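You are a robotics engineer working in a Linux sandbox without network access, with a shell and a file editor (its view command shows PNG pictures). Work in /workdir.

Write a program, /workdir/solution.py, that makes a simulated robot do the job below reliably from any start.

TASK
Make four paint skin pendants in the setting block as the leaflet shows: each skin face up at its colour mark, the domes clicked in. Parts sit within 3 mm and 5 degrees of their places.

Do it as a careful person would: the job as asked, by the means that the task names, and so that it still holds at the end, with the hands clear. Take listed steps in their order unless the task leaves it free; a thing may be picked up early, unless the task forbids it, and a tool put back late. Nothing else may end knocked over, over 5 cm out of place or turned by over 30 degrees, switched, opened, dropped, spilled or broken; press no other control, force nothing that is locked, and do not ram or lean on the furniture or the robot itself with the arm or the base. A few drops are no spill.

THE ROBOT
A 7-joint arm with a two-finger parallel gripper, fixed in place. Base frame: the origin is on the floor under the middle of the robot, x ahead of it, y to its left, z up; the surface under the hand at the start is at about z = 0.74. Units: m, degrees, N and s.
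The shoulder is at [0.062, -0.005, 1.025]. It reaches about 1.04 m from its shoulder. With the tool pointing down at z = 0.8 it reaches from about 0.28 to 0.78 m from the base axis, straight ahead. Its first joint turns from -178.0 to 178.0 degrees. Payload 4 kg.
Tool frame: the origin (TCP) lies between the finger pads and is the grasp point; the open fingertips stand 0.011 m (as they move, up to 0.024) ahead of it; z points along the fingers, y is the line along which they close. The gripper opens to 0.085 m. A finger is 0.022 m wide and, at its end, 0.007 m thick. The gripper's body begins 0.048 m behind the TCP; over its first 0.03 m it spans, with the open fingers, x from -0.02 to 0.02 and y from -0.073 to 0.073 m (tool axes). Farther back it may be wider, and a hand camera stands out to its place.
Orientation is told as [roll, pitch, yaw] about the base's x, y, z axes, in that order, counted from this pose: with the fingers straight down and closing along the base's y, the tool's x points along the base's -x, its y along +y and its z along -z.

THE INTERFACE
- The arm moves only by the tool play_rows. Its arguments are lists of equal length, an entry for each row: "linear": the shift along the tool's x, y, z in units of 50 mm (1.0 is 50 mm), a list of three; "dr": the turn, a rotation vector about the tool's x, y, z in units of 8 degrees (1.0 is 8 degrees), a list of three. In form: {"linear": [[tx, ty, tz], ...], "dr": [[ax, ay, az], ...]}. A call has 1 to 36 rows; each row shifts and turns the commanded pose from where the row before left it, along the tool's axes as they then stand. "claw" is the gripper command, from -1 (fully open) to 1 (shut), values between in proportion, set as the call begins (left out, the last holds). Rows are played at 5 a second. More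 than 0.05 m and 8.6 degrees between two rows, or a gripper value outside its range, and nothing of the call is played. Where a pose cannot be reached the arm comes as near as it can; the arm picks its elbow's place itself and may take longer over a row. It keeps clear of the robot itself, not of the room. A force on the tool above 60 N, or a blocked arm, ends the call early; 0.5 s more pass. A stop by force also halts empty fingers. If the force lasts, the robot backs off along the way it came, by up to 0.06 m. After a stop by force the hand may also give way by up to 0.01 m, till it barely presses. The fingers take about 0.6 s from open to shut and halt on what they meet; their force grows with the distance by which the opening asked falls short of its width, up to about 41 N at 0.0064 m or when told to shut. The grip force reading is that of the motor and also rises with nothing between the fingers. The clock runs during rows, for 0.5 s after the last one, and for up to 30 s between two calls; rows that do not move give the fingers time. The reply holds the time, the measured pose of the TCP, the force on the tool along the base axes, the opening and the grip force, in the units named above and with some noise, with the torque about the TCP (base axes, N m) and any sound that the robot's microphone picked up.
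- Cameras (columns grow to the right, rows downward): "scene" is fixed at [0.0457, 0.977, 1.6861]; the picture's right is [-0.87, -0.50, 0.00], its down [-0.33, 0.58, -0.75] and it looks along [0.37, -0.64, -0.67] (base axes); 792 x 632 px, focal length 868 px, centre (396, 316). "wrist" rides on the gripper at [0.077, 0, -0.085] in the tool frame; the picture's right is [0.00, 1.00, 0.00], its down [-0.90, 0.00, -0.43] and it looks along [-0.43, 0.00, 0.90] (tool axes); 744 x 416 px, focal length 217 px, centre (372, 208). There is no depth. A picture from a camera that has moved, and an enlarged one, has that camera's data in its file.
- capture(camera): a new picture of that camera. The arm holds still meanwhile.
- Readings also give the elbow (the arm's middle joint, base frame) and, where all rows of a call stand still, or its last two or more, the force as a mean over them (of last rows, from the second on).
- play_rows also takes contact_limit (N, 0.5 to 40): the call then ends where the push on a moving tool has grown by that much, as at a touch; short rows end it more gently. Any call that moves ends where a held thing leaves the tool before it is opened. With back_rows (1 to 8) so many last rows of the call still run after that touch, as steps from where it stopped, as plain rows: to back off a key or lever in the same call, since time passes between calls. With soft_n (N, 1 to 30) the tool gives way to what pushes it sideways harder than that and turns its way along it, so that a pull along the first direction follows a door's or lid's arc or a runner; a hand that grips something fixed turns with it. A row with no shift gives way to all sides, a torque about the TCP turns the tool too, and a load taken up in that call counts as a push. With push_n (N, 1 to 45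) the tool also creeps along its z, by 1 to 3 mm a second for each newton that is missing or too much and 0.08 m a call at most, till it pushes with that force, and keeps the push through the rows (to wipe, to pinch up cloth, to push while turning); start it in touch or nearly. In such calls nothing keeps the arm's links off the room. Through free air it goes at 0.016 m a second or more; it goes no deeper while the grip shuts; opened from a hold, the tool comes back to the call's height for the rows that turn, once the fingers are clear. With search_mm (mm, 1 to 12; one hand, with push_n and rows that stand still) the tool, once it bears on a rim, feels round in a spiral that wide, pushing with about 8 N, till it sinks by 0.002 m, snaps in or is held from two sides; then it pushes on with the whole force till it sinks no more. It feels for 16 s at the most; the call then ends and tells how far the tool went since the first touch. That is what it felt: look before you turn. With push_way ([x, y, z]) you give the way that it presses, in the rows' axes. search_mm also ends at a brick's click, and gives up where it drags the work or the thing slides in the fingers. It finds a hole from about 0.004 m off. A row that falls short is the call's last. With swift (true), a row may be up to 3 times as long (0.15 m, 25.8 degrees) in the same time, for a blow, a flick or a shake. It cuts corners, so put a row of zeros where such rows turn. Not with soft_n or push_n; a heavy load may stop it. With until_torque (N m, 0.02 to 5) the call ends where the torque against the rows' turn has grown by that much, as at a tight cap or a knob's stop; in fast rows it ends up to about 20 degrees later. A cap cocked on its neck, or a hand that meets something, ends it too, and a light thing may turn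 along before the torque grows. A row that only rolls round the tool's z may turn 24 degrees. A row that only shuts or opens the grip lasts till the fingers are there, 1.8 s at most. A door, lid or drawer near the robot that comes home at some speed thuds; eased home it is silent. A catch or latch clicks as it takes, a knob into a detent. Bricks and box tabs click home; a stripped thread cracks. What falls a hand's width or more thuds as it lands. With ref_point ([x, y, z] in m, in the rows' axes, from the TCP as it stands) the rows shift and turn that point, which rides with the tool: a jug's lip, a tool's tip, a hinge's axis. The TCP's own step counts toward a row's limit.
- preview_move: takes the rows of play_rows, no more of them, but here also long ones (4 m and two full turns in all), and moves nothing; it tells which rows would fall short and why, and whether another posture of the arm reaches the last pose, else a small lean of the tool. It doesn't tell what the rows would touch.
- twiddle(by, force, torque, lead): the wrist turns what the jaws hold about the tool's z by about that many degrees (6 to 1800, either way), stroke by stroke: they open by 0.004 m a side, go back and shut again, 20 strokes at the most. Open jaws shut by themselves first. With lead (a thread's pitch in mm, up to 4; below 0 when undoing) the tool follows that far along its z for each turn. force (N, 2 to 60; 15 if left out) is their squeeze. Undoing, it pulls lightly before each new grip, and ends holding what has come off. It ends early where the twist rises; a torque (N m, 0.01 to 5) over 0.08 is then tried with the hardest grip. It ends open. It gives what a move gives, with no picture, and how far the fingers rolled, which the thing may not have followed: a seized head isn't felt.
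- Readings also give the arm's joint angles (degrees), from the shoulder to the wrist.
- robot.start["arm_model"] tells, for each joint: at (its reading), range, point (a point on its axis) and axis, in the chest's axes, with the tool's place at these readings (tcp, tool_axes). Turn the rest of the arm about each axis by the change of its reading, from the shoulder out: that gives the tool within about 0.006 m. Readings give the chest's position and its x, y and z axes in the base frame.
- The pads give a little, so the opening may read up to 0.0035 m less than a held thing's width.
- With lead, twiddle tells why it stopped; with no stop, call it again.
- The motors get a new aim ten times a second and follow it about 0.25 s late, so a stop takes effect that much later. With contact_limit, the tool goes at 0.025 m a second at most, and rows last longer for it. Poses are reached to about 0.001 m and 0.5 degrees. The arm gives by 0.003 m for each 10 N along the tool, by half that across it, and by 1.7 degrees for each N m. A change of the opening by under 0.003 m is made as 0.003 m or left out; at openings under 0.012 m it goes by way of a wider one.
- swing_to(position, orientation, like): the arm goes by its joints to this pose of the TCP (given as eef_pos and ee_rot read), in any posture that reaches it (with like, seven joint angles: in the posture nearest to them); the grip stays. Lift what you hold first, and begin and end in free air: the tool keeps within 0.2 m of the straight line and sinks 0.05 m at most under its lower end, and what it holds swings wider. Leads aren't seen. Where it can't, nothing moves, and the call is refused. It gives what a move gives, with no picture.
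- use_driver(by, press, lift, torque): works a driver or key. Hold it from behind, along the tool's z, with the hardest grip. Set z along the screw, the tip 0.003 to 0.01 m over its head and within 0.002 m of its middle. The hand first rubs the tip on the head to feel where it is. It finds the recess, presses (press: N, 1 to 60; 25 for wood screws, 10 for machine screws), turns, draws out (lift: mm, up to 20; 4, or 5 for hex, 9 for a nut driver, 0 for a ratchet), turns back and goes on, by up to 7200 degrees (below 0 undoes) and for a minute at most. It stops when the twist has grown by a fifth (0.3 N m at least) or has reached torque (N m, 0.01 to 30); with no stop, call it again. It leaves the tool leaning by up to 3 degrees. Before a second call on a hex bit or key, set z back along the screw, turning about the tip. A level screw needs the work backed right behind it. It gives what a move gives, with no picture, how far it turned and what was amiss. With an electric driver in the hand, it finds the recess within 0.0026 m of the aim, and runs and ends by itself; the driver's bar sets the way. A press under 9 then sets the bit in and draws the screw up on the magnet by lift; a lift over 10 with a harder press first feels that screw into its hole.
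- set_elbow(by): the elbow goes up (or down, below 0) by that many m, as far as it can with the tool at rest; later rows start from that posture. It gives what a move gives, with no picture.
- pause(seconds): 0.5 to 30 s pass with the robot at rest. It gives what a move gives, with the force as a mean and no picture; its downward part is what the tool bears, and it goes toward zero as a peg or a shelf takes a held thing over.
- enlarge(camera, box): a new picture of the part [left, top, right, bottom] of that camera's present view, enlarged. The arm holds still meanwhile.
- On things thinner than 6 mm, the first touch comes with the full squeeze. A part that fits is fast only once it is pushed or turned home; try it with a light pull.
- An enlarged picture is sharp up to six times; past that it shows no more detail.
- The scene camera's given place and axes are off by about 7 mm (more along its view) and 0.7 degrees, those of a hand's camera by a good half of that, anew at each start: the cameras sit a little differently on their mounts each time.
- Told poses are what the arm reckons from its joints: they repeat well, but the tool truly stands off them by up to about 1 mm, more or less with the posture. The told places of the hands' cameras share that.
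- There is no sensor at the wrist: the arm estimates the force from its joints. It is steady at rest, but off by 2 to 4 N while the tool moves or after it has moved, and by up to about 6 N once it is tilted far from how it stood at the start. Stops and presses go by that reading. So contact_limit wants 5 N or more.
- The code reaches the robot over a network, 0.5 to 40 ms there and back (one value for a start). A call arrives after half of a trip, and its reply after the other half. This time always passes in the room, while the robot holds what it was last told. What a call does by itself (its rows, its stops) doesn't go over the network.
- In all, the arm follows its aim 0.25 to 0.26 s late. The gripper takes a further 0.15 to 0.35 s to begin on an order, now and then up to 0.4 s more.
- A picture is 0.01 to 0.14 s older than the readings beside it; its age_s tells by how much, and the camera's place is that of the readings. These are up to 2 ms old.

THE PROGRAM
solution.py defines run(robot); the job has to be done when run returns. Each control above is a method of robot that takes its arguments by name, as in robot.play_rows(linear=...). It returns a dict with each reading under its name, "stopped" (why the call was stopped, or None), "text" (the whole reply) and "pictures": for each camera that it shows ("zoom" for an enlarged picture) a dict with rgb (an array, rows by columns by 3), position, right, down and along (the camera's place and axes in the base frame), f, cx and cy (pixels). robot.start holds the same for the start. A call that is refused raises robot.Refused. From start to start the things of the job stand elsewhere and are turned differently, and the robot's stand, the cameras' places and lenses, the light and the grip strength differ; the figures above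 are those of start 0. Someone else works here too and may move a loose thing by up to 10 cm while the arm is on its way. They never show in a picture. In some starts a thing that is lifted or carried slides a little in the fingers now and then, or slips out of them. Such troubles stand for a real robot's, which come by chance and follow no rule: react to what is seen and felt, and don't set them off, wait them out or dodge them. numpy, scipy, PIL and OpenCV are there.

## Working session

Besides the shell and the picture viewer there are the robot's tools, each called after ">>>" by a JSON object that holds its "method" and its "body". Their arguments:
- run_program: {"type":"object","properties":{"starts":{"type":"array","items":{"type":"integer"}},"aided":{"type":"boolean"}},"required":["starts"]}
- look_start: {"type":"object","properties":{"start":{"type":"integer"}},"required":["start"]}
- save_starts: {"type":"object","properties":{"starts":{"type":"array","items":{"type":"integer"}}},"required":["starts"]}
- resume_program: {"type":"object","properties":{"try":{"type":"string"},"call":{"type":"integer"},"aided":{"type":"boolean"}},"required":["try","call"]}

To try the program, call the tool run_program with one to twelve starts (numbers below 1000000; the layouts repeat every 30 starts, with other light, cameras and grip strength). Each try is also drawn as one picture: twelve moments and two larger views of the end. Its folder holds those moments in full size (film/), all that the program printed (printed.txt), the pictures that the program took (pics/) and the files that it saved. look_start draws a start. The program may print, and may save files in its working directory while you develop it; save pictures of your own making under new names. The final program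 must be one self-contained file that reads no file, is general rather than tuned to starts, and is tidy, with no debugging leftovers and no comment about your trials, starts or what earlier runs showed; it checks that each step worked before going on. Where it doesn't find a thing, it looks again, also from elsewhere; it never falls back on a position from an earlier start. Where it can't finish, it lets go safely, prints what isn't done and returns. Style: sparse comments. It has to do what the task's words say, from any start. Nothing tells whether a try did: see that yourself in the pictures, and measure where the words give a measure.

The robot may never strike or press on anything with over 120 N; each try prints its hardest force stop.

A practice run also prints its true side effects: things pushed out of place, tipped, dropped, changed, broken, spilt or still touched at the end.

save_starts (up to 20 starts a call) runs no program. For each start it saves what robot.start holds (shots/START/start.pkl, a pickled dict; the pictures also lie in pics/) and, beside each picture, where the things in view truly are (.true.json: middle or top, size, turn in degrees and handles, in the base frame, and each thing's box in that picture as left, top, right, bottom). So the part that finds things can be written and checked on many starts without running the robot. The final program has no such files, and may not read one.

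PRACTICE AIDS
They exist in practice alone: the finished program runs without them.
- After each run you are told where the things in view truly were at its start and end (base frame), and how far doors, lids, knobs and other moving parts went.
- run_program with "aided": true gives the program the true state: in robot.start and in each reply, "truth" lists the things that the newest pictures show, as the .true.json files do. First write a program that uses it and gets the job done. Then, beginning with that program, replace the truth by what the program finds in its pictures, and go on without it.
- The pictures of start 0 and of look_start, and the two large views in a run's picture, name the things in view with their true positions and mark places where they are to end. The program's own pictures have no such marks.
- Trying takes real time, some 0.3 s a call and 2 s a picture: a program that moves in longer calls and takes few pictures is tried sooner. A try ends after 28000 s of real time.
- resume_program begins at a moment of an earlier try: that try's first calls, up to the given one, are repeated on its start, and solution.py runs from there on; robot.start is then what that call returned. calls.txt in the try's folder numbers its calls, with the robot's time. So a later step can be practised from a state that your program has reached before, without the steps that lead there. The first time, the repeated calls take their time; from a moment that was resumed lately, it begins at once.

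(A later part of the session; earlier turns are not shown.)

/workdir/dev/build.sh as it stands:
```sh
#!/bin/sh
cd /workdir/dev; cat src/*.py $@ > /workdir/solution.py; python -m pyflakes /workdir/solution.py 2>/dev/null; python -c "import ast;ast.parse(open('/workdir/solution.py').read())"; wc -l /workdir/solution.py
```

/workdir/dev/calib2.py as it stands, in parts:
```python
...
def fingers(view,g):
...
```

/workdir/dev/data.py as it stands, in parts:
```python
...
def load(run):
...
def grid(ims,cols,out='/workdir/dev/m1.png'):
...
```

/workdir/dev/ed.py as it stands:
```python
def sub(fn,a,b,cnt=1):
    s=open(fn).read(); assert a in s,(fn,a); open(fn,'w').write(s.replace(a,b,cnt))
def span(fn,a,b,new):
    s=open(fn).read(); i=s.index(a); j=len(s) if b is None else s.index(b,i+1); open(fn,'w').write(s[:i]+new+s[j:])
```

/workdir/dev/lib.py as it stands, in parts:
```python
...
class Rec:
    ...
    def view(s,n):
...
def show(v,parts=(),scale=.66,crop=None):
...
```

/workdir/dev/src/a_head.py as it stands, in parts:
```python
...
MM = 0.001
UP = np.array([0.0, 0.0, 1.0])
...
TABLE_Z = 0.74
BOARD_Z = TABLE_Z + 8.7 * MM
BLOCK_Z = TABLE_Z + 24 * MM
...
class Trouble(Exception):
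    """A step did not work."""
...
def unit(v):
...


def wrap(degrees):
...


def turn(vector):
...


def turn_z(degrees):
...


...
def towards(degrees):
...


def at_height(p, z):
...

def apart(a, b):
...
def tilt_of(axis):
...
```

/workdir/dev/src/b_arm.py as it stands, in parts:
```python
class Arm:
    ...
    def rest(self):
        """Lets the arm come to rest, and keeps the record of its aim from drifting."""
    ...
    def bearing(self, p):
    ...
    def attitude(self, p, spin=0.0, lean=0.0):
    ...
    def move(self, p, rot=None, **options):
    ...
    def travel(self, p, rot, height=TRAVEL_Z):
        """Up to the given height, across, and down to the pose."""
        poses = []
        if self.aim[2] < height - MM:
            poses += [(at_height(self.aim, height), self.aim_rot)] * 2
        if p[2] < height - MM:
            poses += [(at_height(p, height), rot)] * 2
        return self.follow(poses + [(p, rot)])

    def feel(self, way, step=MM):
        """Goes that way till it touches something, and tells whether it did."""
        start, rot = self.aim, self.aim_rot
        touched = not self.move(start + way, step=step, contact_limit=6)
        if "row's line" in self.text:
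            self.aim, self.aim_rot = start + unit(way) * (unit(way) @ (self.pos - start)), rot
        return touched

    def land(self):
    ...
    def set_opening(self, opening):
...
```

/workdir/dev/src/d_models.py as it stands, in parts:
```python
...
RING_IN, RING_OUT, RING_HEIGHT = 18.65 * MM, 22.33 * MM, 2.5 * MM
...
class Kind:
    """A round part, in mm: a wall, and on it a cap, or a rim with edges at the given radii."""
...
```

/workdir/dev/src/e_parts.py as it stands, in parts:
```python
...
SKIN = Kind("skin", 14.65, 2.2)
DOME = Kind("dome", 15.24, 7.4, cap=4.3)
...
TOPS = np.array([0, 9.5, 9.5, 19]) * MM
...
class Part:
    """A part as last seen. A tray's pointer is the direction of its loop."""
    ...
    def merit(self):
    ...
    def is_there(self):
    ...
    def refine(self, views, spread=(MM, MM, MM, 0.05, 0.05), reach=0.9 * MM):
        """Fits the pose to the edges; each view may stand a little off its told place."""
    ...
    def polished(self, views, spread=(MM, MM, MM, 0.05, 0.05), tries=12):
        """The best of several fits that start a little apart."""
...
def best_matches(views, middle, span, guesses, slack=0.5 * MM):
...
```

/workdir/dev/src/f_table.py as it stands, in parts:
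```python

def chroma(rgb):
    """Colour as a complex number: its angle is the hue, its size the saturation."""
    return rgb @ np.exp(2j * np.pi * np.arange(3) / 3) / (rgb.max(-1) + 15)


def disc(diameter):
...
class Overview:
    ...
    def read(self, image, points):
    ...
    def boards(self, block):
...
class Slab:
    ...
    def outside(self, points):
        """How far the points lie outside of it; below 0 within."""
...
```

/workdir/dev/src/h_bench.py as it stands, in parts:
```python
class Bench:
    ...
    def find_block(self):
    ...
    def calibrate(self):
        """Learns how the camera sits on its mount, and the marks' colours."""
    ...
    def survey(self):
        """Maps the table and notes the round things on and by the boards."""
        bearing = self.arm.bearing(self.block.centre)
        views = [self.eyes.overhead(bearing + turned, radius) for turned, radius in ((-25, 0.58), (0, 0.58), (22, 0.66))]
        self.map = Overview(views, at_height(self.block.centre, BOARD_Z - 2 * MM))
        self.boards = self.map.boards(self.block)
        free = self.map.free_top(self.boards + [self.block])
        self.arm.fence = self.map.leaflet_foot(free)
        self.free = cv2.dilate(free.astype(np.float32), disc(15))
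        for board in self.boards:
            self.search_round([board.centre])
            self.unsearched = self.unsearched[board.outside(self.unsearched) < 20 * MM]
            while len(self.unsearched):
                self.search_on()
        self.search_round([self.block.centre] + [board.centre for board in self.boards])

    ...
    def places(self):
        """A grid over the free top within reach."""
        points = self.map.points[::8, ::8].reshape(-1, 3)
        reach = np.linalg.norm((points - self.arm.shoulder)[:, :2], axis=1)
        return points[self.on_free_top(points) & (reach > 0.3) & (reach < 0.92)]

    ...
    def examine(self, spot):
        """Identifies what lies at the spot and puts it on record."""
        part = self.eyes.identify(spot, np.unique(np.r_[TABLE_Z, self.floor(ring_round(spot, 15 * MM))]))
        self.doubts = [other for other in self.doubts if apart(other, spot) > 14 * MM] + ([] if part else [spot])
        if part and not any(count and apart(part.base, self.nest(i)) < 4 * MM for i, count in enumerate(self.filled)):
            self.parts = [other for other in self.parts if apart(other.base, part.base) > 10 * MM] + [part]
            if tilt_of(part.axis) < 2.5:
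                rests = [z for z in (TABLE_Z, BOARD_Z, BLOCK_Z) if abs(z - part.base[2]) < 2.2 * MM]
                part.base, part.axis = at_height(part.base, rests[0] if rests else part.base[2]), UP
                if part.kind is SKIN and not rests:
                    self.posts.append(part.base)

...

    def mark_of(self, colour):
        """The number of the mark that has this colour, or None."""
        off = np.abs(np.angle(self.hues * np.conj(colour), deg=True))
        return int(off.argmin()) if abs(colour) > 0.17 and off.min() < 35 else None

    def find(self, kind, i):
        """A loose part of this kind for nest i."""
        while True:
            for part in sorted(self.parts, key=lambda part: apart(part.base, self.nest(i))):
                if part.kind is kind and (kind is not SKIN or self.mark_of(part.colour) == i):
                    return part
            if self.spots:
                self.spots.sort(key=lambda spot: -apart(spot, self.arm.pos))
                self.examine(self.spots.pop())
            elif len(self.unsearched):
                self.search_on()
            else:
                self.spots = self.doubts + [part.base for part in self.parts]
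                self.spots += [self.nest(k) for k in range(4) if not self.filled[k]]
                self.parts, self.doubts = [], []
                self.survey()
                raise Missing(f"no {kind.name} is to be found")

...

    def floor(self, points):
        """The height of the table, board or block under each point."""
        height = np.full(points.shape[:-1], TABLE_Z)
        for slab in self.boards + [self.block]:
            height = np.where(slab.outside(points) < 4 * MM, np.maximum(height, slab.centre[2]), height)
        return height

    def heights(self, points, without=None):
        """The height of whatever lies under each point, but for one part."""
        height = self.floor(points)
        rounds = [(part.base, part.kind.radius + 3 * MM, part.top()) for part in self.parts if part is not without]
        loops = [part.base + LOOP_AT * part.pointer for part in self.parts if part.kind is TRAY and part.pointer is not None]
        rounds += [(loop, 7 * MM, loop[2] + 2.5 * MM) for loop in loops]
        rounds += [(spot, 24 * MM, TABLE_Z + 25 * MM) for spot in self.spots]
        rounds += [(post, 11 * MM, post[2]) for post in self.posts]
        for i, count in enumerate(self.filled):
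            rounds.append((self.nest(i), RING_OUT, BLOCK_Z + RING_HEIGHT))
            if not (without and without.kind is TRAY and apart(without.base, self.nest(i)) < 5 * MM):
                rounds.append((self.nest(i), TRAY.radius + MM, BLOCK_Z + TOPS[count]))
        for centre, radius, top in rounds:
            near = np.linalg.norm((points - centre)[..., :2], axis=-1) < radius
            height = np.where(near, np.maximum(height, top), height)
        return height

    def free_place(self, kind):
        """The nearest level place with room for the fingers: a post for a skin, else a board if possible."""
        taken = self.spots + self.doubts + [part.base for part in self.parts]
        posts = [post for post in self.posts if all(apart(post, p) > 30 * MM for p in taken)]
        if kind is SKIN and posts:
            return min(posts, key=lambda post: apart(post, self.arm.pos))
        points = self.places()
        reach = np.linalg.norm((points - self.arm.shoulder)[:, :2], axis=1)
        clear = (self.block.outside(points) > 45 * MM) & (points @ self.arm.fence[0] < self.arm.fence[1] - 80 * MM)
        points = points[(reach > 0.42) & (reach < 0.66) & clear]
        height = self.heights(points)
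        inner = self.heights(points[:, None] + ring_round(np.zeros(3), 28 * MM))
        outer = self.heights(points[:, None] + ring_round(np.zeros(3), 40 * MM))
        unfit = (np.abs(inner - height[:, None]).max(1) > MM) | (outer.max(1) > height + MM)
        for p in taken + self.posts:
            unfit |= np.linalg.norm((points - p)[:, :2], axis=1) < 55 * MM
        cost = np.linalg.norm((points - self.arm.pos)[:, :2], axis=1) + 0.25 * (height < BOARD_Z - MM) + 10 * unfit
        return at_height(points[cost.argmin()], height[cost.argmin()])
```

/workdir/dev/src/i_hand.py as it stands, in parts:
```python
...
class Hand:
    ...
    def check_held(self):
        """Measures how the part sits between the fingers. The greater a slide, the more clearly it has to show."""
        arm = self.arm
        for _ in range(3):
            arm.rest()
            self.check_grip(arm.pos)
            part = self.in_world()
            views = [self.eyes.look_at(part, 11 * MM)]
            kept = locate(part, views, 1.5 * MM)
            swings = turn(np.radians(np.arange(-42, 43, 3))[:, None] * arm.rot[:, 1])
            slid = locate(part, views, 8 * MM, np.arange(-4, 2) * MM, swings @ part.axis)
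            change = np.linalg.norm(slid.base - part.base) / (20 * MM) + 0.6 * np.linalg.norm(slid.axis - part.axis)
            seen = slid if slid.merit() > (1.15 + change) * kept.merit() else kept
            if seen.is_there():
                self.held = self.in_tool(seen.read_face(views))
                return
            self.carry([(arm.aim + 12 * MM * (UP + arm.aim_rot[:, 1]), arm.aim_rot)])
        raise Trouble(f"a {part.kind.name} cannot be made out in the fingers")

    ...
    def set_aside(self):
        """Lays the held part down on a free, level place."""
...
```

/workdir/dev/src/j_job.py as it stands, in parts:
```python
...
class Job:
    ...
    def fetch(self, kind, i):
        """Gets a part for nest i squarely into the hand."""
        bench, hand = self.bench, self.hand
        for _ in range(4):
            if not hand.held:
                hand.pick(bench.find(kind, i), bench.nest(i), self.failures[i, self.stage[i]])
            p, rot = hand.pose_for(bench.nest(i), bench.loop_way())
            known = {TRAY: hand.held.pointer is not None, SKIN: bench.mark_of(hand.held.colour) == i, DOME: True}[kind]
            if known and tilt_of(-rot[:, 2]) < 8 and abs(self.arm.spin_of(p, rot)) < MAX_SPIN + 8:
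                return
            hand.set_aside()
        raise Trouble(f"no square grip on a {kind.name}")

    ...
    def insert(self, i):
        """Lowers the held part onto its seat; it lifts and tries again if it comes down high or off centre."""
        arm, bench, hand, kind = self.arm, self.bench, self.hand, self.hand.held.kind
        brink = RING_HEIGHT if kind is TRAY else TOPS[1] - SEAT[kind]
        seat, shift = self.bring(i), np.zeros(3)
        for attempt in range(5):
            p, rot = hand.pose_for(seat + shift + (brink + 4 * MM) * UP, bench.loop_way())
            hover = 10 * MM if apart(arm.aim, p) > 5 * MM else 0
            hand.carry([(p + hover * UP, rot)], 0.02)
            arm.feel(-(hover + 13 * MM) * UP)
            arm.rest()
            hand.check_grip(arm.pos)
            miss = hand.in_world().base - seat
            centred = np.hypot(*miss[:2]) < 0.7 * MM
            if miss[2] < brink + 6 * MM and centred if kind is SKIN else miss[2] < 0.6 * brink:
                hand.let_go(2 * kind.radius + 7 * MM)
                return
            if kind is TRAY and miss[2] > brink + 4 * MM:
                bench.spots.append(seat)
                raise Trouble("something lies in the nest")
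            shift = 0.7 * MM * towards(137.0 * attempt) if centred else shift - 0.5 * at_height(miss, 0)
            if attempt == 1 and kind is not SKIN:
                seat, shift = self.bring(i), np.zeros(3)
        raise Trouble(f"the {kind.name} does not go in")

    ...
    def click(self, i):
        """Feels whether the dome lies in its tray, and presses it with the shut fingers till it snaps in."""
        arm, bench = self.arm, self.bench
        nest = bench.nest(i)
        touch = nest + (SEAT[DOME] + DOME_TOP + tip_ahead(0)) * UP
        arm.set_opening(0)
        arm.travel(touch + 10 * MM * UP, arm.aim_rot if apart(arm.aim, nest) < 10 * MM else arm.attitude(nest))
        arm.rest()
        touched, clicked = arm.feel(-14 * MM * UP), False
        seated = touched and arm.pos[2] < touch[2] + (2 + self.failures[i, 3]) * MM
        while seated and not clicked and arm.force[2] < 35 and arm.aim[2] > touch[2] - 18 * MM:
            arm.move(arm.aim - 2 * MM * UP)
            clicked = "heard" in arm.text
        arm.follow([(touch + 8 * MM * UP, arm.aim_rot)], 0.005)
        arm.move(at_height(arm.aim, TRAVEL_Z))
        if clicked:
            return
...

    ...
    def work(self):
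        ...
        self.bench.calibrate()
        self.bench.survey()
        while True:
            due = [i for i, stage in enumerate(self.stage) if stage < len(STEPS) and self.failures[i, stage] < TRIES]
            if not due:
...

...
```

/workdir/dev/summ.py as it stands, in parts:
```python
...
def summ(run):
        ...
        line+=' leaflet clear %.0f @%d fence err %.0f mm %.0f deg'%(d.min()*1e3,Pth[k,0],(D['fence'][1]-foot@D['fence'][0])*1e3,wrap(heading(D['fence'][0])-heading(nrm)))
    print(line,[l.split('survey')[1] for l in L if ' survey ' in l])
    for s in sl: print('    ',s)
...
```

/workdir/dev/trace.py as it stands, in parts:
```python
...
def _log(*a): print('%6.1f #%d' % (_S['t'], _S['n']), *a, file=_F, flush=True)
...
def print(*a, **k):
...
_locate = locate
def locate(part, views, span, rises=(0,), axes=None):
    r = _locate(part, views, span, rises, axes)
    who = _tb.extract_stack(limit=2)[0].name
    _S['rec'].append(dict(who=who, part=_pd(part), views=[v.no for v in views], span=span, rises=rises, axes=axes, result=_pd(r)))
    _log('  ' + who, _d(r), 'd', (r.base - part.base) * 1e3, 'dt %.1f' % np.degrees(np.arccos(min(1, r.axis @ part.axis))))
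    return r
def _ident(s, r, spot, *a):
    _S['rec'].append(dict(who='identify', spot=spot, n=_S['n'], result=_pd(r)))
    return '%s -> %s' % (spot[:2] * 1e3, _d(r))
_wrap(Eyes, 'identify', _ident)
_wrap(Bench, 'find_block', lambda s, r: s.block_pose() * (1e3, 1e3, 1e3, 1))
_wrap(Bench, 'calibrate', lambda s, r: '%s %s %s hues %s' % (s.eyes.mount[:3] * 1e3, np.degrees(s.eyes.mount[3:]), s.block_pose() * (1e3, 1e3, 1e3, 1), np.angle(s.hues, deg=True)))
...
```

```bash
cd /workdir/dev; t(){ awk -v A=$2 -v B=$3 '{n=substr($2,2)+0; if(n>=A&&n<=B) print}' ../runs/$1/trace.txt | cut -c1-230; }; t 020_start68 712 1800 | head -60; cat > t3.py <<'E'
from lib import *
D=pickle.load(open('/workdir/runs/020_start68/rec.pkl','rb'))
P=np.array(D['path'])
for n in range(1535,1560):
    r=P[P[:,0]==n]
    if len(r): print(n,r[-1,1:4]*1e3,tilt_of(-r[-1,4:].reshape(3,3)[:,2]))
print(D['fence'])
E
python t3.py
```

```text
 805.0 #713 take_step =========== 2 [4, 4, 4, 2]
1076.5 #915    !  ['out of reach, approached as far as the arm can: row 5 (row 5: joint 4 at its end (1 is at the shoulder); short'] [138.5  87.3 924.9] [-0.7, 0.0, 1.8] 0.0853
1162.2 #989 survey 1 spots, boards [[146.0, 188.0], [148.0, 252.0]]
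1162.2 #989 >>> Pendant 4, dome: no dome is to be found.
1162.2 #989 take_step =========== 3 [4, 4, 4, 2]
1170.2 #998 identify [567.1  72.7] -> skin [566.5  72.4 743.8] tilt 7.8 sc 0.59 sh 0.78 hue 33 0.17
1538.2 #1251    !  ["out of reach, approached as far as the arm can: row 6 (row 6: the arm would meet the robot's body; short by 0."] [161.4  56.  926.2] [0.4, 1.3, 1.1] 0.0853
1565.1 #1269    !  ["out of reach, approached as far as the arm can: row 6 (row 6: the arm would meet the robot's body; short by 0."] [164.3 -57.8 925.7] [-2.0, -1.5, 0.9] 0.0853
1567.2 #1272    !  ['out of reach, approached as far as the arm can: row 1 (row 1: joint 4 at its end (1 is at the shoulder); short'] [164.3 -57.8 925.7] [-1.9, -1.5, 0.9] 0.0853
1568.9 #1275    !  ['out of reach, approached as far as the arm can: row 1 (row 1: joint 4 at its end (1 is at the shoulder); short'] [164.3 -57.8 925.7] [-1.9, -1.4, 0.9] 0.0853
1570.7 #1278    !  ['out of reach, approached as far as the arm can: row 1 (row 1: joint 4 at its end (1 is at the shoulder); short'] [164.3 -57.8 925.7] [-1.8, -1.5, 0.8] 0.0853
1571.7 #1280 identify [132.9 457.5] -> None
1572.6 #1281    !  ["out of reach, approached as far as the arm can: row 1 (row 1: the arm would meet the robot's body; short by 0."] [164.3 -57.8 925.7] [-1.9, -1.5, 0.8] 0.0853
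1574.7 #1284    !  ["out of reach, approached as far as the arm can: row 1 (row 1: the arm would meet the robot's body; short by 0."] [164.3 -57.8 925.7] [-1.8, -1.6, 1.0] 0.0853
1576.7 #1287    !  ["out of reach, approached as far as the arm can: row 1 (row 1: the arm would meet the robot's body; short by 0."] [165.5 -57.8 925.7] [-2.3, 0.7, 1.6] 0.0853
1612.6 #1322 survey 2 spots, boards [[146.0, 188.0]]
1612.6 #1322 >>> Pendant 4, dome: no dome is to be found.
1612.6 #1322 take_step =========== 3 [4, 4, 4, 2]
1622.7 #1331 identify [566.5  72.4] -> skin [566.5  73.3 745.4] tilt 8.7 sc 0.58 sh 0.74 hue 33 0.17
1629.4 #1334 identify [132.9 457.5] -> None
1712.8 #1409 identify [847.1 297.3] -> None
1717.7 #1412 identify [862.1 319.3] -> None
1764.0 #1451 identify [877.9 359.6] -> None
1795.0 #1478 identify [843.1 319.7] -> None
1804.5 #1487 identify [854.6 350.2] -> None
1815.6 #1496 identify [857.6 370.2] -> None
1882.0 #1541 identify [841.6 329. ] -> None
1891.7 #1550 identify [870.1 247. ] -> None
1902.3 #1559 identify [853.6 358.5] -> None
1907.2 #1562 identify [866.1 397. ] -> None
1948.1 #1592 identify [903.7 130.1] -> None
1948.1 #1593 identify [900.7 106.1] -> None
1948.1 #1594 identify [927.2 114.1] -> None
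1948.1 #1595 identify [926.2 163.1] -> None
1948.1 #1596 identify [933.7 189.6] -> None
1948.1 #1597 identify [960.7 180.1] -> None
1948.1 #1598 identify [958.7 229.6] -> None
1948.1 #1599 identify [962.2 257.1] -> None
1960.9 #1610 identify [934.   51.4] -> None
1960.9 #1611 identify [940.   66.4] -> None
1960.9 #1612 identify [972.5 123.9] -> None
1960.9 #1613 identify [974.  139.4] -> None
1960.9 #1614 identify [968.5  42.9] -> None
2015.4 #1652 identify [945.9  98.5] -> None
2015.4 #1653 identify [950.9 114.5] -> None
2015.4 #1654 identify [941.9  33. ] -> None
2015.4 #1655 identify [942.9  17.5] -> None
2015.4 #1656 identify [982.4  93. ] -> None
2015.4 #1657 identify [991.9 110.5] -> None
2124.3 #1745 survey 28 spots, boards [[146.0, 188.0], [148.0, 252.0]]
2124.3 #1745 >>> Pendant 4, dome: no dome is to be found.
2124.3 #1745 take_step =========== 3 [4, 4, 4, 2]
2129.3 #1748 see_block True nest 0 [563.2 280.4 764.5] yaw -64.4
2136.2 #1757   review tray [564.3 280.5 764.3] tilt 0.2 sc 0.68 sh 0.83  d [ 1.1  0.1 -0.2] dt 0.2
2136.2 #1757 review loop -0.3
2136.2 #1757 take_step =========== 0 [5, 4, 4, 2]
2139.5 #1760 see_block True nest 1 [588.2 228.2 764.4] yaw -64.4
2145.7 #1769   review tray [589.3 228.7 764.4] tilt 0.1 sc 0.71 sh 0.84  d [1.1 0.5 0. ] dt 0.1
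2145.7 #1769 review loop 0.8
2145.7 #1769 take_step =========== 1 [5, 5, 4, 2]
1535 [745.67 365.54 825.85] 11.999999999999957
1538 [755.8  213.38 829.  ] 9.000000000000066
1541 [767.98 215.25 820.37] 17.999999999999986
1544 [746.95 294.32 832.42] 6.000000000000208
1547 [743.2  144.16 825.85] 12.000000000000078
1550 [817.68 341.98 817.34] 21.999999999999964
1553 [759.69 387.18 822.07] 15.999999999999902
1556 [766.41 231.5  829.  ] 8.999999999999943
1559 [822.42 375.13 815.42] 24.99999999999999
(array([ 0.97, -0.24,  0.  ]), np.float64(0.7134929257886569))
```

View /workdir/runs/020_start68/map.png

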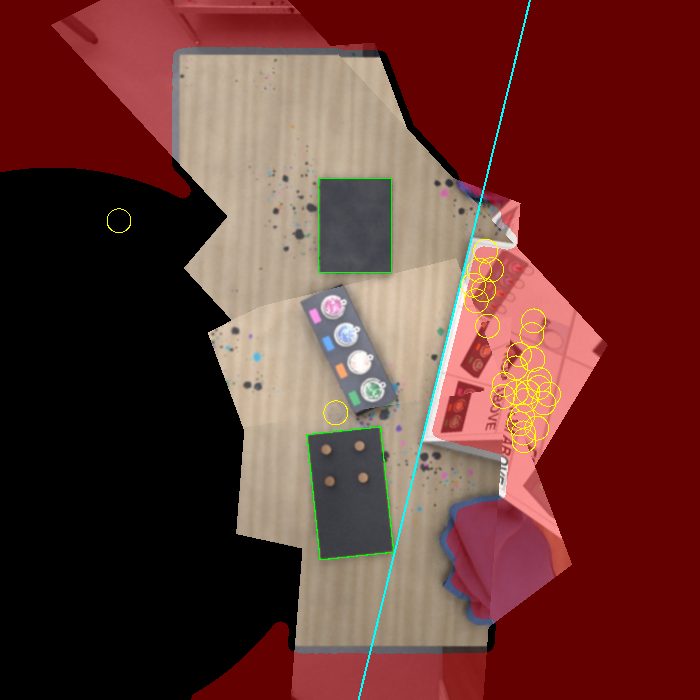

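```bash
cd /workdir/dev; cat > t1.py <<'E'
from lib import *
R=Rec('020_start68')
ids=[e for e in R.rec if e['who']=='identify' and apart(e['spot'],[.567,.072])<.015]
ims=[]
CYL=Kind('cyl',15.24,7.4)
for e in ids[:1]:
    ns=[n for n in sorted(R.views) if n<=e['n']][-3:]
    views=[R.view(n) for n in ns]
    for z in np.arange(736,752,1.0):
        p=best_matches(views,np.array([.567,.0725,.75]),4*MM,[(CYL,np.array([z*MM]),UP[None])])[0]
        q=copy.copy(p).refine(views,(MM,MM,.1*MM,.003,.003)); print(z,p.base*1e3,p.score,q.share)
    p=Part(CYL,np.array([.567,.0725,.7457]),UP).refine(views,(MM,MM,.1*MM,.003,.003))
    for v in views:
        v.rgb=np.clip((v.rgb-90)*2.5+90,0,255)
    ims+=[show(v,[],2,110)[170:670] for v in views]+[show(v,[p],2,110)[170:670] for v in views]
grid(ims,3)
E
python t1.py
```

```text
736.0 [567.   72.5 736. ] 0.44419143 0.6428571428571429
737.0 [566.5  72.5 737. ] 0.47550467 0.6160714285714286
738.0 [566.5  72.5 738. ] 0.48593688 0.65625
739.0 [567.   72.5 739. ] 0.49344125 0.6339285714285714
740.0 [567.   72.5 740. ] 0.49565104 0.5982142857142857
741.0 [567.   72.5 741. ] 0.500785 0.6755555555555556
742.0 [567.   72.5 742. ] 0.48152265 0.7288888888888889
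743.0 [567.   72.5 743. ] 0.46533856 0.9026548672566371
744.0 [567.   72.5 744. ] 0.43284285 0.8355555555555556
745.0 [567.   72.5 745. ] 0.39520383 0.5422222222222223
746.0 [567.   72.5 746. ] 0.358971 0.4888888888888889
747.0 [566.5  72.5 747. ] 0.31709588 0.5333333333333333
748.0 [567.  74. 748.] 0.2881585 0.5176991150442478
749.0 [566.5  74.  749. ] 0.2627059 0.48
750.0 [566.5  74.  750. ] 0.24417394 0.4577777777777778
751.0 [567.  71. 751.] 0.21602161 0.5418502202643172
```

View /workdir/dev/m1.png

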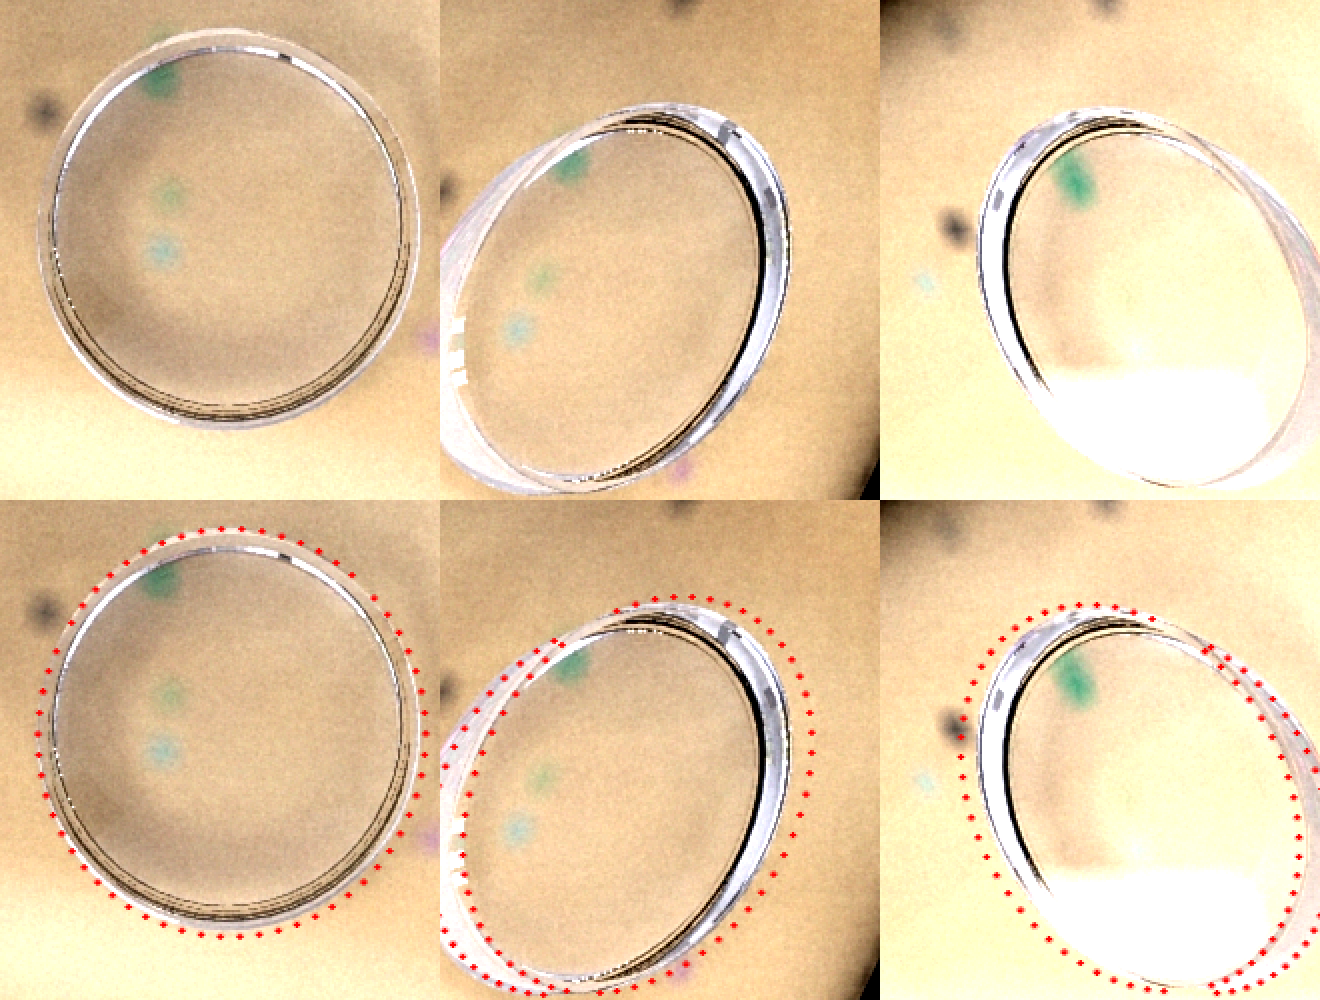

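```bash
cd /workdir/dev; cp -r src src_v20; cat > e1.py <<'E'
from ed import *
A,B,E_,G,H,I,J=('src/%s.py'%n for n in 'a_head b_arm e_parts g_eyes h_bench i_hand j_job'.split())
# feel / travel
sub(B,'''        touched = not self.move(start + way, step=step, contact_limit=6)
        if "row's line" in self.text:
            self.aim, self.aim_rot = start + unit(way) * (unit(way) @ (self.pos - start)), rot
        return touched
''','''        stopped = not self.move(start + way, step=step, contact_limit=6)
        gone = unit(way) @ (self.pos - start)
        if "row's line" in self.text:
            self.aim, self.aim_rot = start + gone * unit(way), rot
        return stopped or gone < np.linalg.norm(way) - 1.5 * MM
''')
sub(B,'''        """Up to the given height, across, and down to the pose."""
        poses = []
        if self.aim[2] < height - MM:
            poses += [(at_height(self.aim, height), self.aim_rot)] * 2
''','''        """Up to the given height, across, round the robot's body if need be, and down to the pose."""
        poses, sweep = [], wrap(self.bearing(p) - self.bearing(self.aim))
        if self.aim[2] < height - MM:
            poses += [(at_height(self.aim, height), self.aim_rot)] * 2
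        if abs(sweep) > 60:
            midway = at_height(self.shoulder + 0.42 * towards(self.bearing(p) - sweep / 2), max(p[2], height))
            poses.append((midway, self.attitude(midway)))
''')
# in-hand
span(E_,'def locate(','def chroma','''def locate(part, views, span, rises=(0,), axes=None):
    """The best pose within span of where the part is thought to be, raised and tipped as given."""
    spread = [MM if span else 0.1 * MM] * 2 + [MM if len(rises) > 1 else 0.1 * MM] + [0.003 if axes is None else 0.04] * 2
    axes = part.axis[None] if axes is None else axes
    guess = part.kind, part.base[2] + np.repeat(rises, len(axes)), np.tile(axes, (len(rises), 1))
    seen = best_matches(views, part.base + part.kind.wall * UP, span, [guess], 0.3 * MM)[0].polished(views, spread)
    seen.pointer, seen.colour = part.pointer, part.colour
    return seen


''')
span(I,'            kept = locate(part, views, 1.5','            if seen.is_there()','''            seen = locate(part, views, 0)
            sunk = locate(part, views, 0, np.arange(-4.5, -1.4, 0.5) * MM)
            if sunk.merit() > 1.1 * seen.merit() and sunk.base[2] < part.base[2] - 1.4 * MM:
                seen = sunk
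            swings = turn(np.radians(np.arange(-42, 43, 3))[:, None] * arm.rot[:, 1])
            swung = locate(part, views, 8 * MM, np.arange(-4, 2) * MM, swings @ part.axis)
            change = np.linalg.norm(swung.base - seen.base) / (20 * MM) + 0.6 * np.linalg.norm(swung.axis - part.axis)
            if swung.merit() > (1.3 + change) * seen.merit():
                seen = swung
''')
sub(I,'''Measures how the part sits between the fingers. The greater a slide, the more clearly it has to show.''',
 '''Measures how the part sits between the fingers: as before, sunk, or swung.
        The greater a change, the more clearly it has to show.''')
# colour
sub(H,'def mark_of(self, colour):','def mark_of(self, colour, faintest=0.17):')
sub(H,'abs(colour) > 0.17 and','abs(colour) > faintest and')
sub(J,'SKIN: bench.mark_of(hand.held.colour) == i','SKIN: bench.mark_of(hand.held.colour, 0.03) == i')
# levels
sub(H,'''    def floor(self, points):
        """The height of the table, board or block under each point."""
        height = np.full(points.shape[:-1], TABLE_Z)
        for slab in self.boards + [self.block]:
            height = np.where(slab.outside(points) < 4 * MM, np.maximum(height, slab.centre[2]), height)
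        return height
''','''    def levels(self):
        """The heights of the table, the boards and the block, as the arm reckons them."""
        return np.array([TABLE_Z, BOARD_Z, BLOCK_Z]) + self.block.centre[2] - BLOCK_Z

    def floor(self, points):
        """The height of the table, board or block under each point."""
        height, board_top, block_top = self.levels()
        for slab, top in [(board, board_top) for board in self.boards] + [(self.block, block_top)]:
            height = np.where(slab.outside(points) < 4 * MM, top, height)
        return height
''')
sub(H,'RING_OUT, BLOCK_Z + RING_HEIGHT','RING_OUT, self.block.centre[2] + RING_HEIGHT')
sub(H,'MM, BLOCK_Z + TOPS[count]','MM, self.block.centre[2] + TOPS[count]')
sub(H,'(height < BOARD_Z - MM)','(height < self.levels()[1])')
sub(H,'np.r_[TABLE_Z, self.floor(','np.r_[self.levels()[0], self.floor(')
span(H,'                rests = [z for z in','                    self.posts.append','''                part.axis = UP
                if part.kind is SKIN and np.abs(self.levels() - part.base[2]).min() > 2.2 * MM:
''')
# survey once
sub(H,'''        self.free = cv2.dilate(free.astype(np.float32), disc(15))
        for board''','''        self.free = cv2.dilate(free.astype(np.float32), disc(15))

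    def search_boards(self):
        """Notes the round things on the boards, and leaves the rest of the table to be searched."""
        for board''')
sub(H,'"""Maps the table and notes the round things on and by the boards."""','"""Maps the boards, the free top and the leaflet."""')
sub(H,'''                self.survey()
''','''                self.search_boards()
''')
sub(J,'''        self.bench.survey()
''','''        self.bench.survey()
        self.bench.search_boards()
''')
sub(H,'(reach > 0.3) & (reach < 0.92)','(reach > 0.33) & (reach < 0.92)')
# click
sub(J,'arm.feel(-14 * MM * UP), False','arm.feel(-20 * MM * UP), False')
sub(J,'''                raise Trouble("something lies in the nest")
''','''                raise Trouble("something lies in the nest")
            if kind is DOME and miss[2] > brink + 6 * MM:
                return hand.set_aside()
''')
E
python e1.py; sed -i 's/_wrap(Bench, .survey., _survey)/_wrap(Bench, "search_boards", _survey)/' trace.py; sed -i "s/' survey '/' search_boards '/; s/split('survey')/split('search_boards')/" summ.py; ./build.sh trace.py; ls; cat data.py | head -40
```

```text
1574 /workdir/solution.py
base.py
build.sh
calib.py
calib2.py
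collect.py
data.py
e1.py
e2.py
e3.py
e4.py
ed.py
inhand0.npy
inhand1.npy
last.sh
lib.py
m1.png
m2.png
meas0.py
mont.py
mounts.pkl
mounts2.pkl
src
src_v1
src_v20
summ.py
t0.py
t1.py
t10.py
t11.py
t12.py
t13.py
t14.py
t15.py
t16.py
t17.py
t18.py
t19.py
t2.py
t20.py
t21.py
t22.py
t23.py
t24.py
t25.py
t26.py
t27.py
t28.py
t3.py
t4.pkl
t4.py
t5.py
t6.py
t7.py
t8.py
t9.py
t_mount.py
trace.py
x1.py
x2.py
import json,glob,numpy as np,cv2
def load(run):
    log=json.load(open(run+'/log.json'))
    fs=[f for f in sorted(glob.glob(run+'/pics/*.png'),key=lambda f:int(f.split('/')[-1].split('_')[0])) if not f.split('/')[-1].startswith('000')]
    assert len(fs)==len(log),(len(fs),len(log))
    for e,f in zip(log,fs): e['file']=f
    return log
def pic(e):
    f=e['file'] if isinstance(e,dict) else e
    d=json.load(open(f[:-4]+'.json'))
    for k in ('position','right','down','along'): d[k]=np.array(d[k])
    d['rgb']=cv2.imread(f)[...,::-1].copy()
    return d
def grid(ims,cols,out='/workdir/dev/m1.png'):
    h=max(i.shape[0] for i in ims); w=max(i.shape[1] for i in ims); rows=(len(ims)+cols-1)//cols
    M=np.zeros((h*rows,w*cols,3),np.uint8)
    for k,i in enumerate(ims):
        if i.ndim==2: i=np.dstack([i]*3)
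        M[k//cols*h:k//cols*h+i.shape[0],k%cols*w:k%cols*w+i.shape[1]]=i
    cv2.imwrite(out,M[...,::-1])
def picfiles(run):
    calls=[int(l.split()[0]) for l in open(run+'/calls.txt') if l.split()[-1] in('enlarge','capture')]
    fs=[f for f in sorted(glob.glob(run+'/pics/*.png'),key=lambda f:int(f.split('/')[-1].split('_')[0])) if not f.split('/')[-1].startswith('000')]
    assert len(fs)==len(calls),(len(fs),len(calls))
    return dict(zip(calls,fs))Traceback (most recent call last):
  File "/workdir/dev/e1.py", line 27, in <module>
    span(E_,'def locate(','def chroma','''def locate(part, views, span, rises=(0,), axes=None):
    ~~~~^^^^^^^^^^^^^^^^^^^^^^^^^^^^^^^^^^^^^^^^^^^^^^^^^^^^^^^^^^^^^^^^^^^^^^^^^^^^^^^^^^^^^^^
        """The best pose within span of where the part is thought to be, raised and tipped as given."""
        ^^^^^^^^^^^^^^^^^^^^^^^^^^^^^^^^^^^^^^^^^^^^^^^^^^^^^^^^^^^^^^^^^^^^^^^^^^^^^^^^^^^^^^^^^^^^^^^
    ...<7 lines>...
    
    
    ''')
    ^^^^
  File "/workdir/dev/ed.py", line 4, in span
    s=open(fn).read(); i=s.index(a); j=len(s) if b is None else s.index(b,i+1); open(fn,'w').write(s[:i]+new+s[j:])
                                                                ~~~~~~~^^^^^^^
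ValueError: substring not found
```

```bash
cd /workdir/dev; rm -r src; cp -r src_v20 src; python - <<'E'
s=open('e1.py').read()
s=s.replace("span(E_,'def locate(','def chroma',","span(E_,'def locate(',None,").replace("""    return seen


''')""","""    return seen
''')""")
open('e1.py','w').write(s)
E
python e1.py; ./build.sh trace.py; tail -5 src/e_parts.py; head -5 src/f_table.py; cat x2.py | head -40
```

```text
1588 /workdir/solution.py
    axes = part.axis[None] if axes is None else axes
    guess = part.kind, part.base[2] + np.repeat(rises, len(axes)), np.tile(axes, (len(rises), 1))
    seen = best_matches(views, part.base + part.kind.wall * UP, span, [guess], 0.3 * MM)[0].polished(views, spread)
    seen.pointer, seen.colour = part.pointer, part.colour
    return seen


def chroma(rgb):
    """Colour as a complex number: its angle is the hue, its size the saturation."""
    return rgb @ np.exp(2j * np.pi * np.arange(3) / 3) / (rgb.max(-1) + 15)


def _exp(self):
    b, h, arm, eyes = self.bench, self.hand, self.arm, self.eyes
    b.find_block(); b.calibrate(); b.survey()
    h.pick(b.find(SKIN, 1), b.nest(1), 0)
    b.posts = []
    h.set_aside()
    home = b.find(SKIN, 1).base
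    part = b.find(SKIN, 1)
    import itertools
    k = 0
    for rep in range(2):
      for room, press, squeeze in itertools.product((5, 11), (3, 8), (1.3, 3.5, 7)):
        k += 1
        arm.set_opening(29.3 * MM + room * MM)
        rot = arm.attitude(part.base, (k * 47) % 120 - 60)
        p = part.base + tip_ahead(29.3 * MM) * UP
        arm.travel(p + 28 * MM * UP, rot)
        part = locate(part, [eyes.look_at(part, 25 * MM)], 20 * MM)
        if not part.is_there():
            b.parts = []; b.look_for([home]); part = b.find(SKIN, 1); continue
        p = part.base + tip_ahead(29.3 * MM) * UP
        arm.move(p + 4 * MM * UP); arm.rest(); arm.move(p + 3 * MM * UP); arm.rest()
        f0 = arm.force[2]
        for n in range(20):
            arm.move(arm.aim - 0.8 * MM * UP)
            if arm.force[2] - f0 > press: break
        z0, f1 = arm.pos[2], arm.force[2]
        arm.set_opening(29.3 * MM - squeeze * MM)
        msg = 'room %d press %d sq %.1f: n %d z %.1f f %.1f/%.1f -> z %.1f f %.1f gap %.1f' % (room, press, squeeze, n, z0 * 1e3, f0, f1, arm.pos[2] * 1e3, arm.force[2], arm.gap * 1e3)
        g = arm.gap
        res = []
        if arm.pos[2] < part.base[2] + 24.6 * MM:
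            for j, (dz, spin) in enumerate(((15, 0), (40, 70), (15, -50), (40, 60), (15, 0))):
                q = at_height(home, home[2] + (23.5 + dz) * MM) + (0.04 * towards(90.0 * j) if dz > 20 else 0)
                ok = arm.follow([(q, rot if j == 0 else arm.attitude(q, spin))], 0.03)
                res.append('%.1f' % (arm.gap * 1e3))
                if not ok: res.append('LOST'); break
            else:
```

```bash
cd /workdir/dev; cat > x3.py <<'E'

def _exp(self):
    b, h, arm, eyes = self.bench, self.hand, self.arm, self.eyes
    b.find_block(); b.calibrate(); b.survey()
    arm.set_opening(30 * MM)
    bearing = arm.bearing(b.block.centre)
    spot = at_height(arm.shoulder + 0.36 * towards(bearing), TABLE_Z)
    for way, lean in ((90, -55), (90, -62), (90, -72), (90, 82), (90, 88)):
        rot = turn_z(way) @ arm.attitude(spot, 0, lean)
        ok = arm.travel(spot + 0.075 * UP, rot, TABLE_Z + 0.14)
        arm.rest()
        _log('joints', arm.robot.pause(seconds=0.5)['joint angles'], ok, arm.pos * 1e3)
        t = arm.feel(-0.07 * UP, 2 * MM)
        arm.rest()
        r = arm.robot.pause(seconds=0.5)
        _log('way', way, 'lean', lean, 'touched', t, 'tcp over table %.1f' % ((arm.pos[2] - b.levels()[0]) * 1e3), r['contact_force'], r['ft_torque'], 'tilt %.1f' % tilt_of(-arm.rot[:, 2]))
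        uv = np.array(arm.robot.start['pictures']['scene']['rgb'].shape[1::-1])
        c = arm.robot.start['pictures']['scene']; q = (arm.pos - 0.06 * arm.rot[:, 2] - c['position']) @ np.array([c['right'], c['down'], c['along']]).T
        u = np.array([c['cx'], c['cy']]) + c['f'] * q[:2] / q[2]
        lo = np.clip(u - uv / 6, 0, uv - uv / 3)
        arm.robot.enlarge(camera='scene', box=np.r_[lo, lo + uv / 3].astype(int).tolist())
        arm.move(at_height(arm.aim, TABLE_Z + 0.14))
Job.work = _exp
E
./build.sh trace.py x3.py
```

```text
1611 /workdir/solution.py
```

>>> {"method": "run_program", "body": {"starts": [0], "aided": true}}

```text
start 0: the program ran to its end; ended at 102 s after 74 calls; force stops 0; side effects: none; picture: runs/021_start0/film.png
truly, at the start (base frame, m): setting block middle [0.618, 0.243, 0.753], turned -179.0 degrees; pendant tray middle [0.531, 0.358, 0.752], turned -64.0 degrees; pink paint skin disc middle [0.626, 0.014, 0.76], turned -87.0 degrees; pendant tray middle [0.672, 0.351, 0.754], turned 156.0 degrees; blue paint skin disc middle [0.564, -0.051, 0.76], turned -87.0 degrees; pendant tray middle [0.658, 0.441, 0.754], turned -149.0 degrees; orange paint skin disc middle [0.629, -0.048, 0.76], turned -87.0 degrees; pendant tray middle [0.614, 0.533, 0.751], turned -108.0 degrees; green paint skin disc middle [0.561, 0.011, 0.76], turned -87.0 degrees; clear dome middle [0.567, -0.114, 0.755], turned -87.0 degrees; clear dome middle [0.593, -0.209, 0.753], turned 169.0 degrees; clear dome middle [0.632, -0.111, 0.755], turned -87.0 degrees; clear dome middle [0.682, -0.127, 0.753], turned 104.0 degrees; paint skin board middle [0.6, -0.078, 0.749], turned -87.0 degrees
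truly, at the end (base frame, m): setting block middle [0.618, 0.243, 0.753], turned -179.0 degrees; pendant tray middle [0.531, 0.358, 0.752], turned -64.0 degrees; pink paint skin disc middle [0.626, 0.014, 0.76], turned -87.0 degrees; pendant tray middle [0.672, 0.351, 0.754], turned 156.0 degrees; blue paint skin disc middle [0.564, -0.051, 0.76], turned -87.0 degrees; pendant tray middle [0.658, 0.441, 0.754], turned -149.0 degrees; orange paint skin disc middle [0.629, -0.048, 0.76], turned -87.0 degrees; pendant tray middle [0.614, 0.533, 0.751], turned -108.0 degrees; green paint skin disc middle [0.561, 0.011, 0.76], turned -87.0 degrees; clear dome middle [0.567, -0.114, 0.755], turned -87.0 degrees; clear dome middle [0.593, -0.209, 0.753], turned 169.0 degrees; clear dome middle [0.632, -0.111, 0.755], turned -87.0 degrees; clear dome middle [0.682, -0.127, 0.753], turned 104.0 degrees; paint skin board middle [0.6, -0.078, 0.749], turned -87.0 degrees; pendant tray board middle [0.608, 0.429, 0.744], turned -89.0 degrees
102 Not done: pendant 1 lacks tray, skin, dome, click, last look
102 Not done: pendant 2 lacks tray, skin, dome, click, last look
102 Not done: pendant 3 lacks tray, skin, dome, click, last look
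102 Not done: pendant 4 lacks tray, skin, dome, click, last look
102 end, 74 calls, real 30 s
```

```bash
cd /workdir/dev; cut -c1-220 ../runs/021_start0/trace.txt; python - <<'E'
from data import *
fs=sorted(glob.glob('/workdir/runs/021_start0/pics/*zoom*.png'))[-5:]
grid([cv2.resize(cv2.imread(f)[...,::-1],None,fx=.62,fy=.62,interpolation=cv2.INTER_AREA) for f in fs],3)
E
```

```text
  18.4 #13 find_block [ 616.9  238.8  767.5 -178.7]
  27.4 #23 calibrate [ 0.3 -2.4  3.3] [ 0.1  0.2 -0.1] [ 616.6  241.1  764.3 -178.5] hues [ -34.7 -149.7   23.3  134.2]
  45.0 #36 joints [51.9, 52.0, -9.5, 108.3, 51.6, 72.7, 13.2] True [390.6 141.1 814.7]
  51.3 #37    ! stopped in row 29:  [390.8 141.8 762.9] [-1.1, 2.8, 0.8] 0.0296
  53.4 #39 way 90 lean -55 touched True tcp over table 22.6 [-1.1, 2.7, 0.5] [-0.31, -0.25, 0.03] tilt 54.9
  57.9 #44 joints [55.4, 56.6, -7.7, 105.3, 51.5, 78.0, 11.1] True [390.5 141.5 815.1]
  63.0 #45    ! stopped in row 23:  [390.6 141.4 776.4] [-0.6, 2.9, 3.9] 0.0296
  65.0 #47 way 90 lean -62 touched True tcp over table 36.1 [-0.6, 3.1, 4.3] [0.23, -0.04, -0.02] tilt 61.5
  69.8 #52 joints [59.3, 63.6, -5.0, 100.7, 51.1, 85.4, 9.6] True [390.5 141.3 815.9]
  72.5 #53    ! stopped in row 11:  [390.8 140.9 799.1] [-0.3, 3.6, 1.0] 0.0296
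  74.5 #55 way 90 lean -72 touched True tcp over table 59.2 [0.9, 1.3, 3.4] [0.19, -0.03, -0.08] tilt 71.9
  83.0 #60 joints [-46.6, 85.8, -49.2, 93.8, -9.9, 68.7, 130.7] True [390.8 141.4 814.7]
  87.5 #61    ! stopped in row 20:  [390.5 141.2 779.9] [-0.2, 1.0, 4.0] 0.0296
  89.5 #63 way 90 lean 82 touched True tcp over table 39.7 [0.0, 0.9, 4.1] [-0.22, 0.08, 0.05] tilt 81.5
  94.2 #68 joints [-47.2, 91.0, -50.1, 90.7, -10.1, 72.9, 131.3] True [390.3 141.  815.3]
  97.8 #69    ! stopped in row 15:  [390.1 141.8 789.8] [1.0, 1.4, 3.7] 0.0296
  99.8 #71 way 90 lean 88 touched True tcp over table 49.5 [1.2, 1.4, 3.5] [-0.23, 0.1, 0.24] tilt 87.8
 101.8 #74 >>> Not done: pendant 1 lacks tray, skin, dome, click, last look
 101.8 #74 >>> Not done: pendant 2 lacks tray, skin, dome, click, last look
 101.8 #74 >>> Not done: pendant 3 lacks tray, skin, dome, click, last look
 101.8 #74 >>> Not done: pendant 4 lacks tray, skin, dome, click, last look
 101.8 #74 >>> end, 74 calls, real 30 s
```

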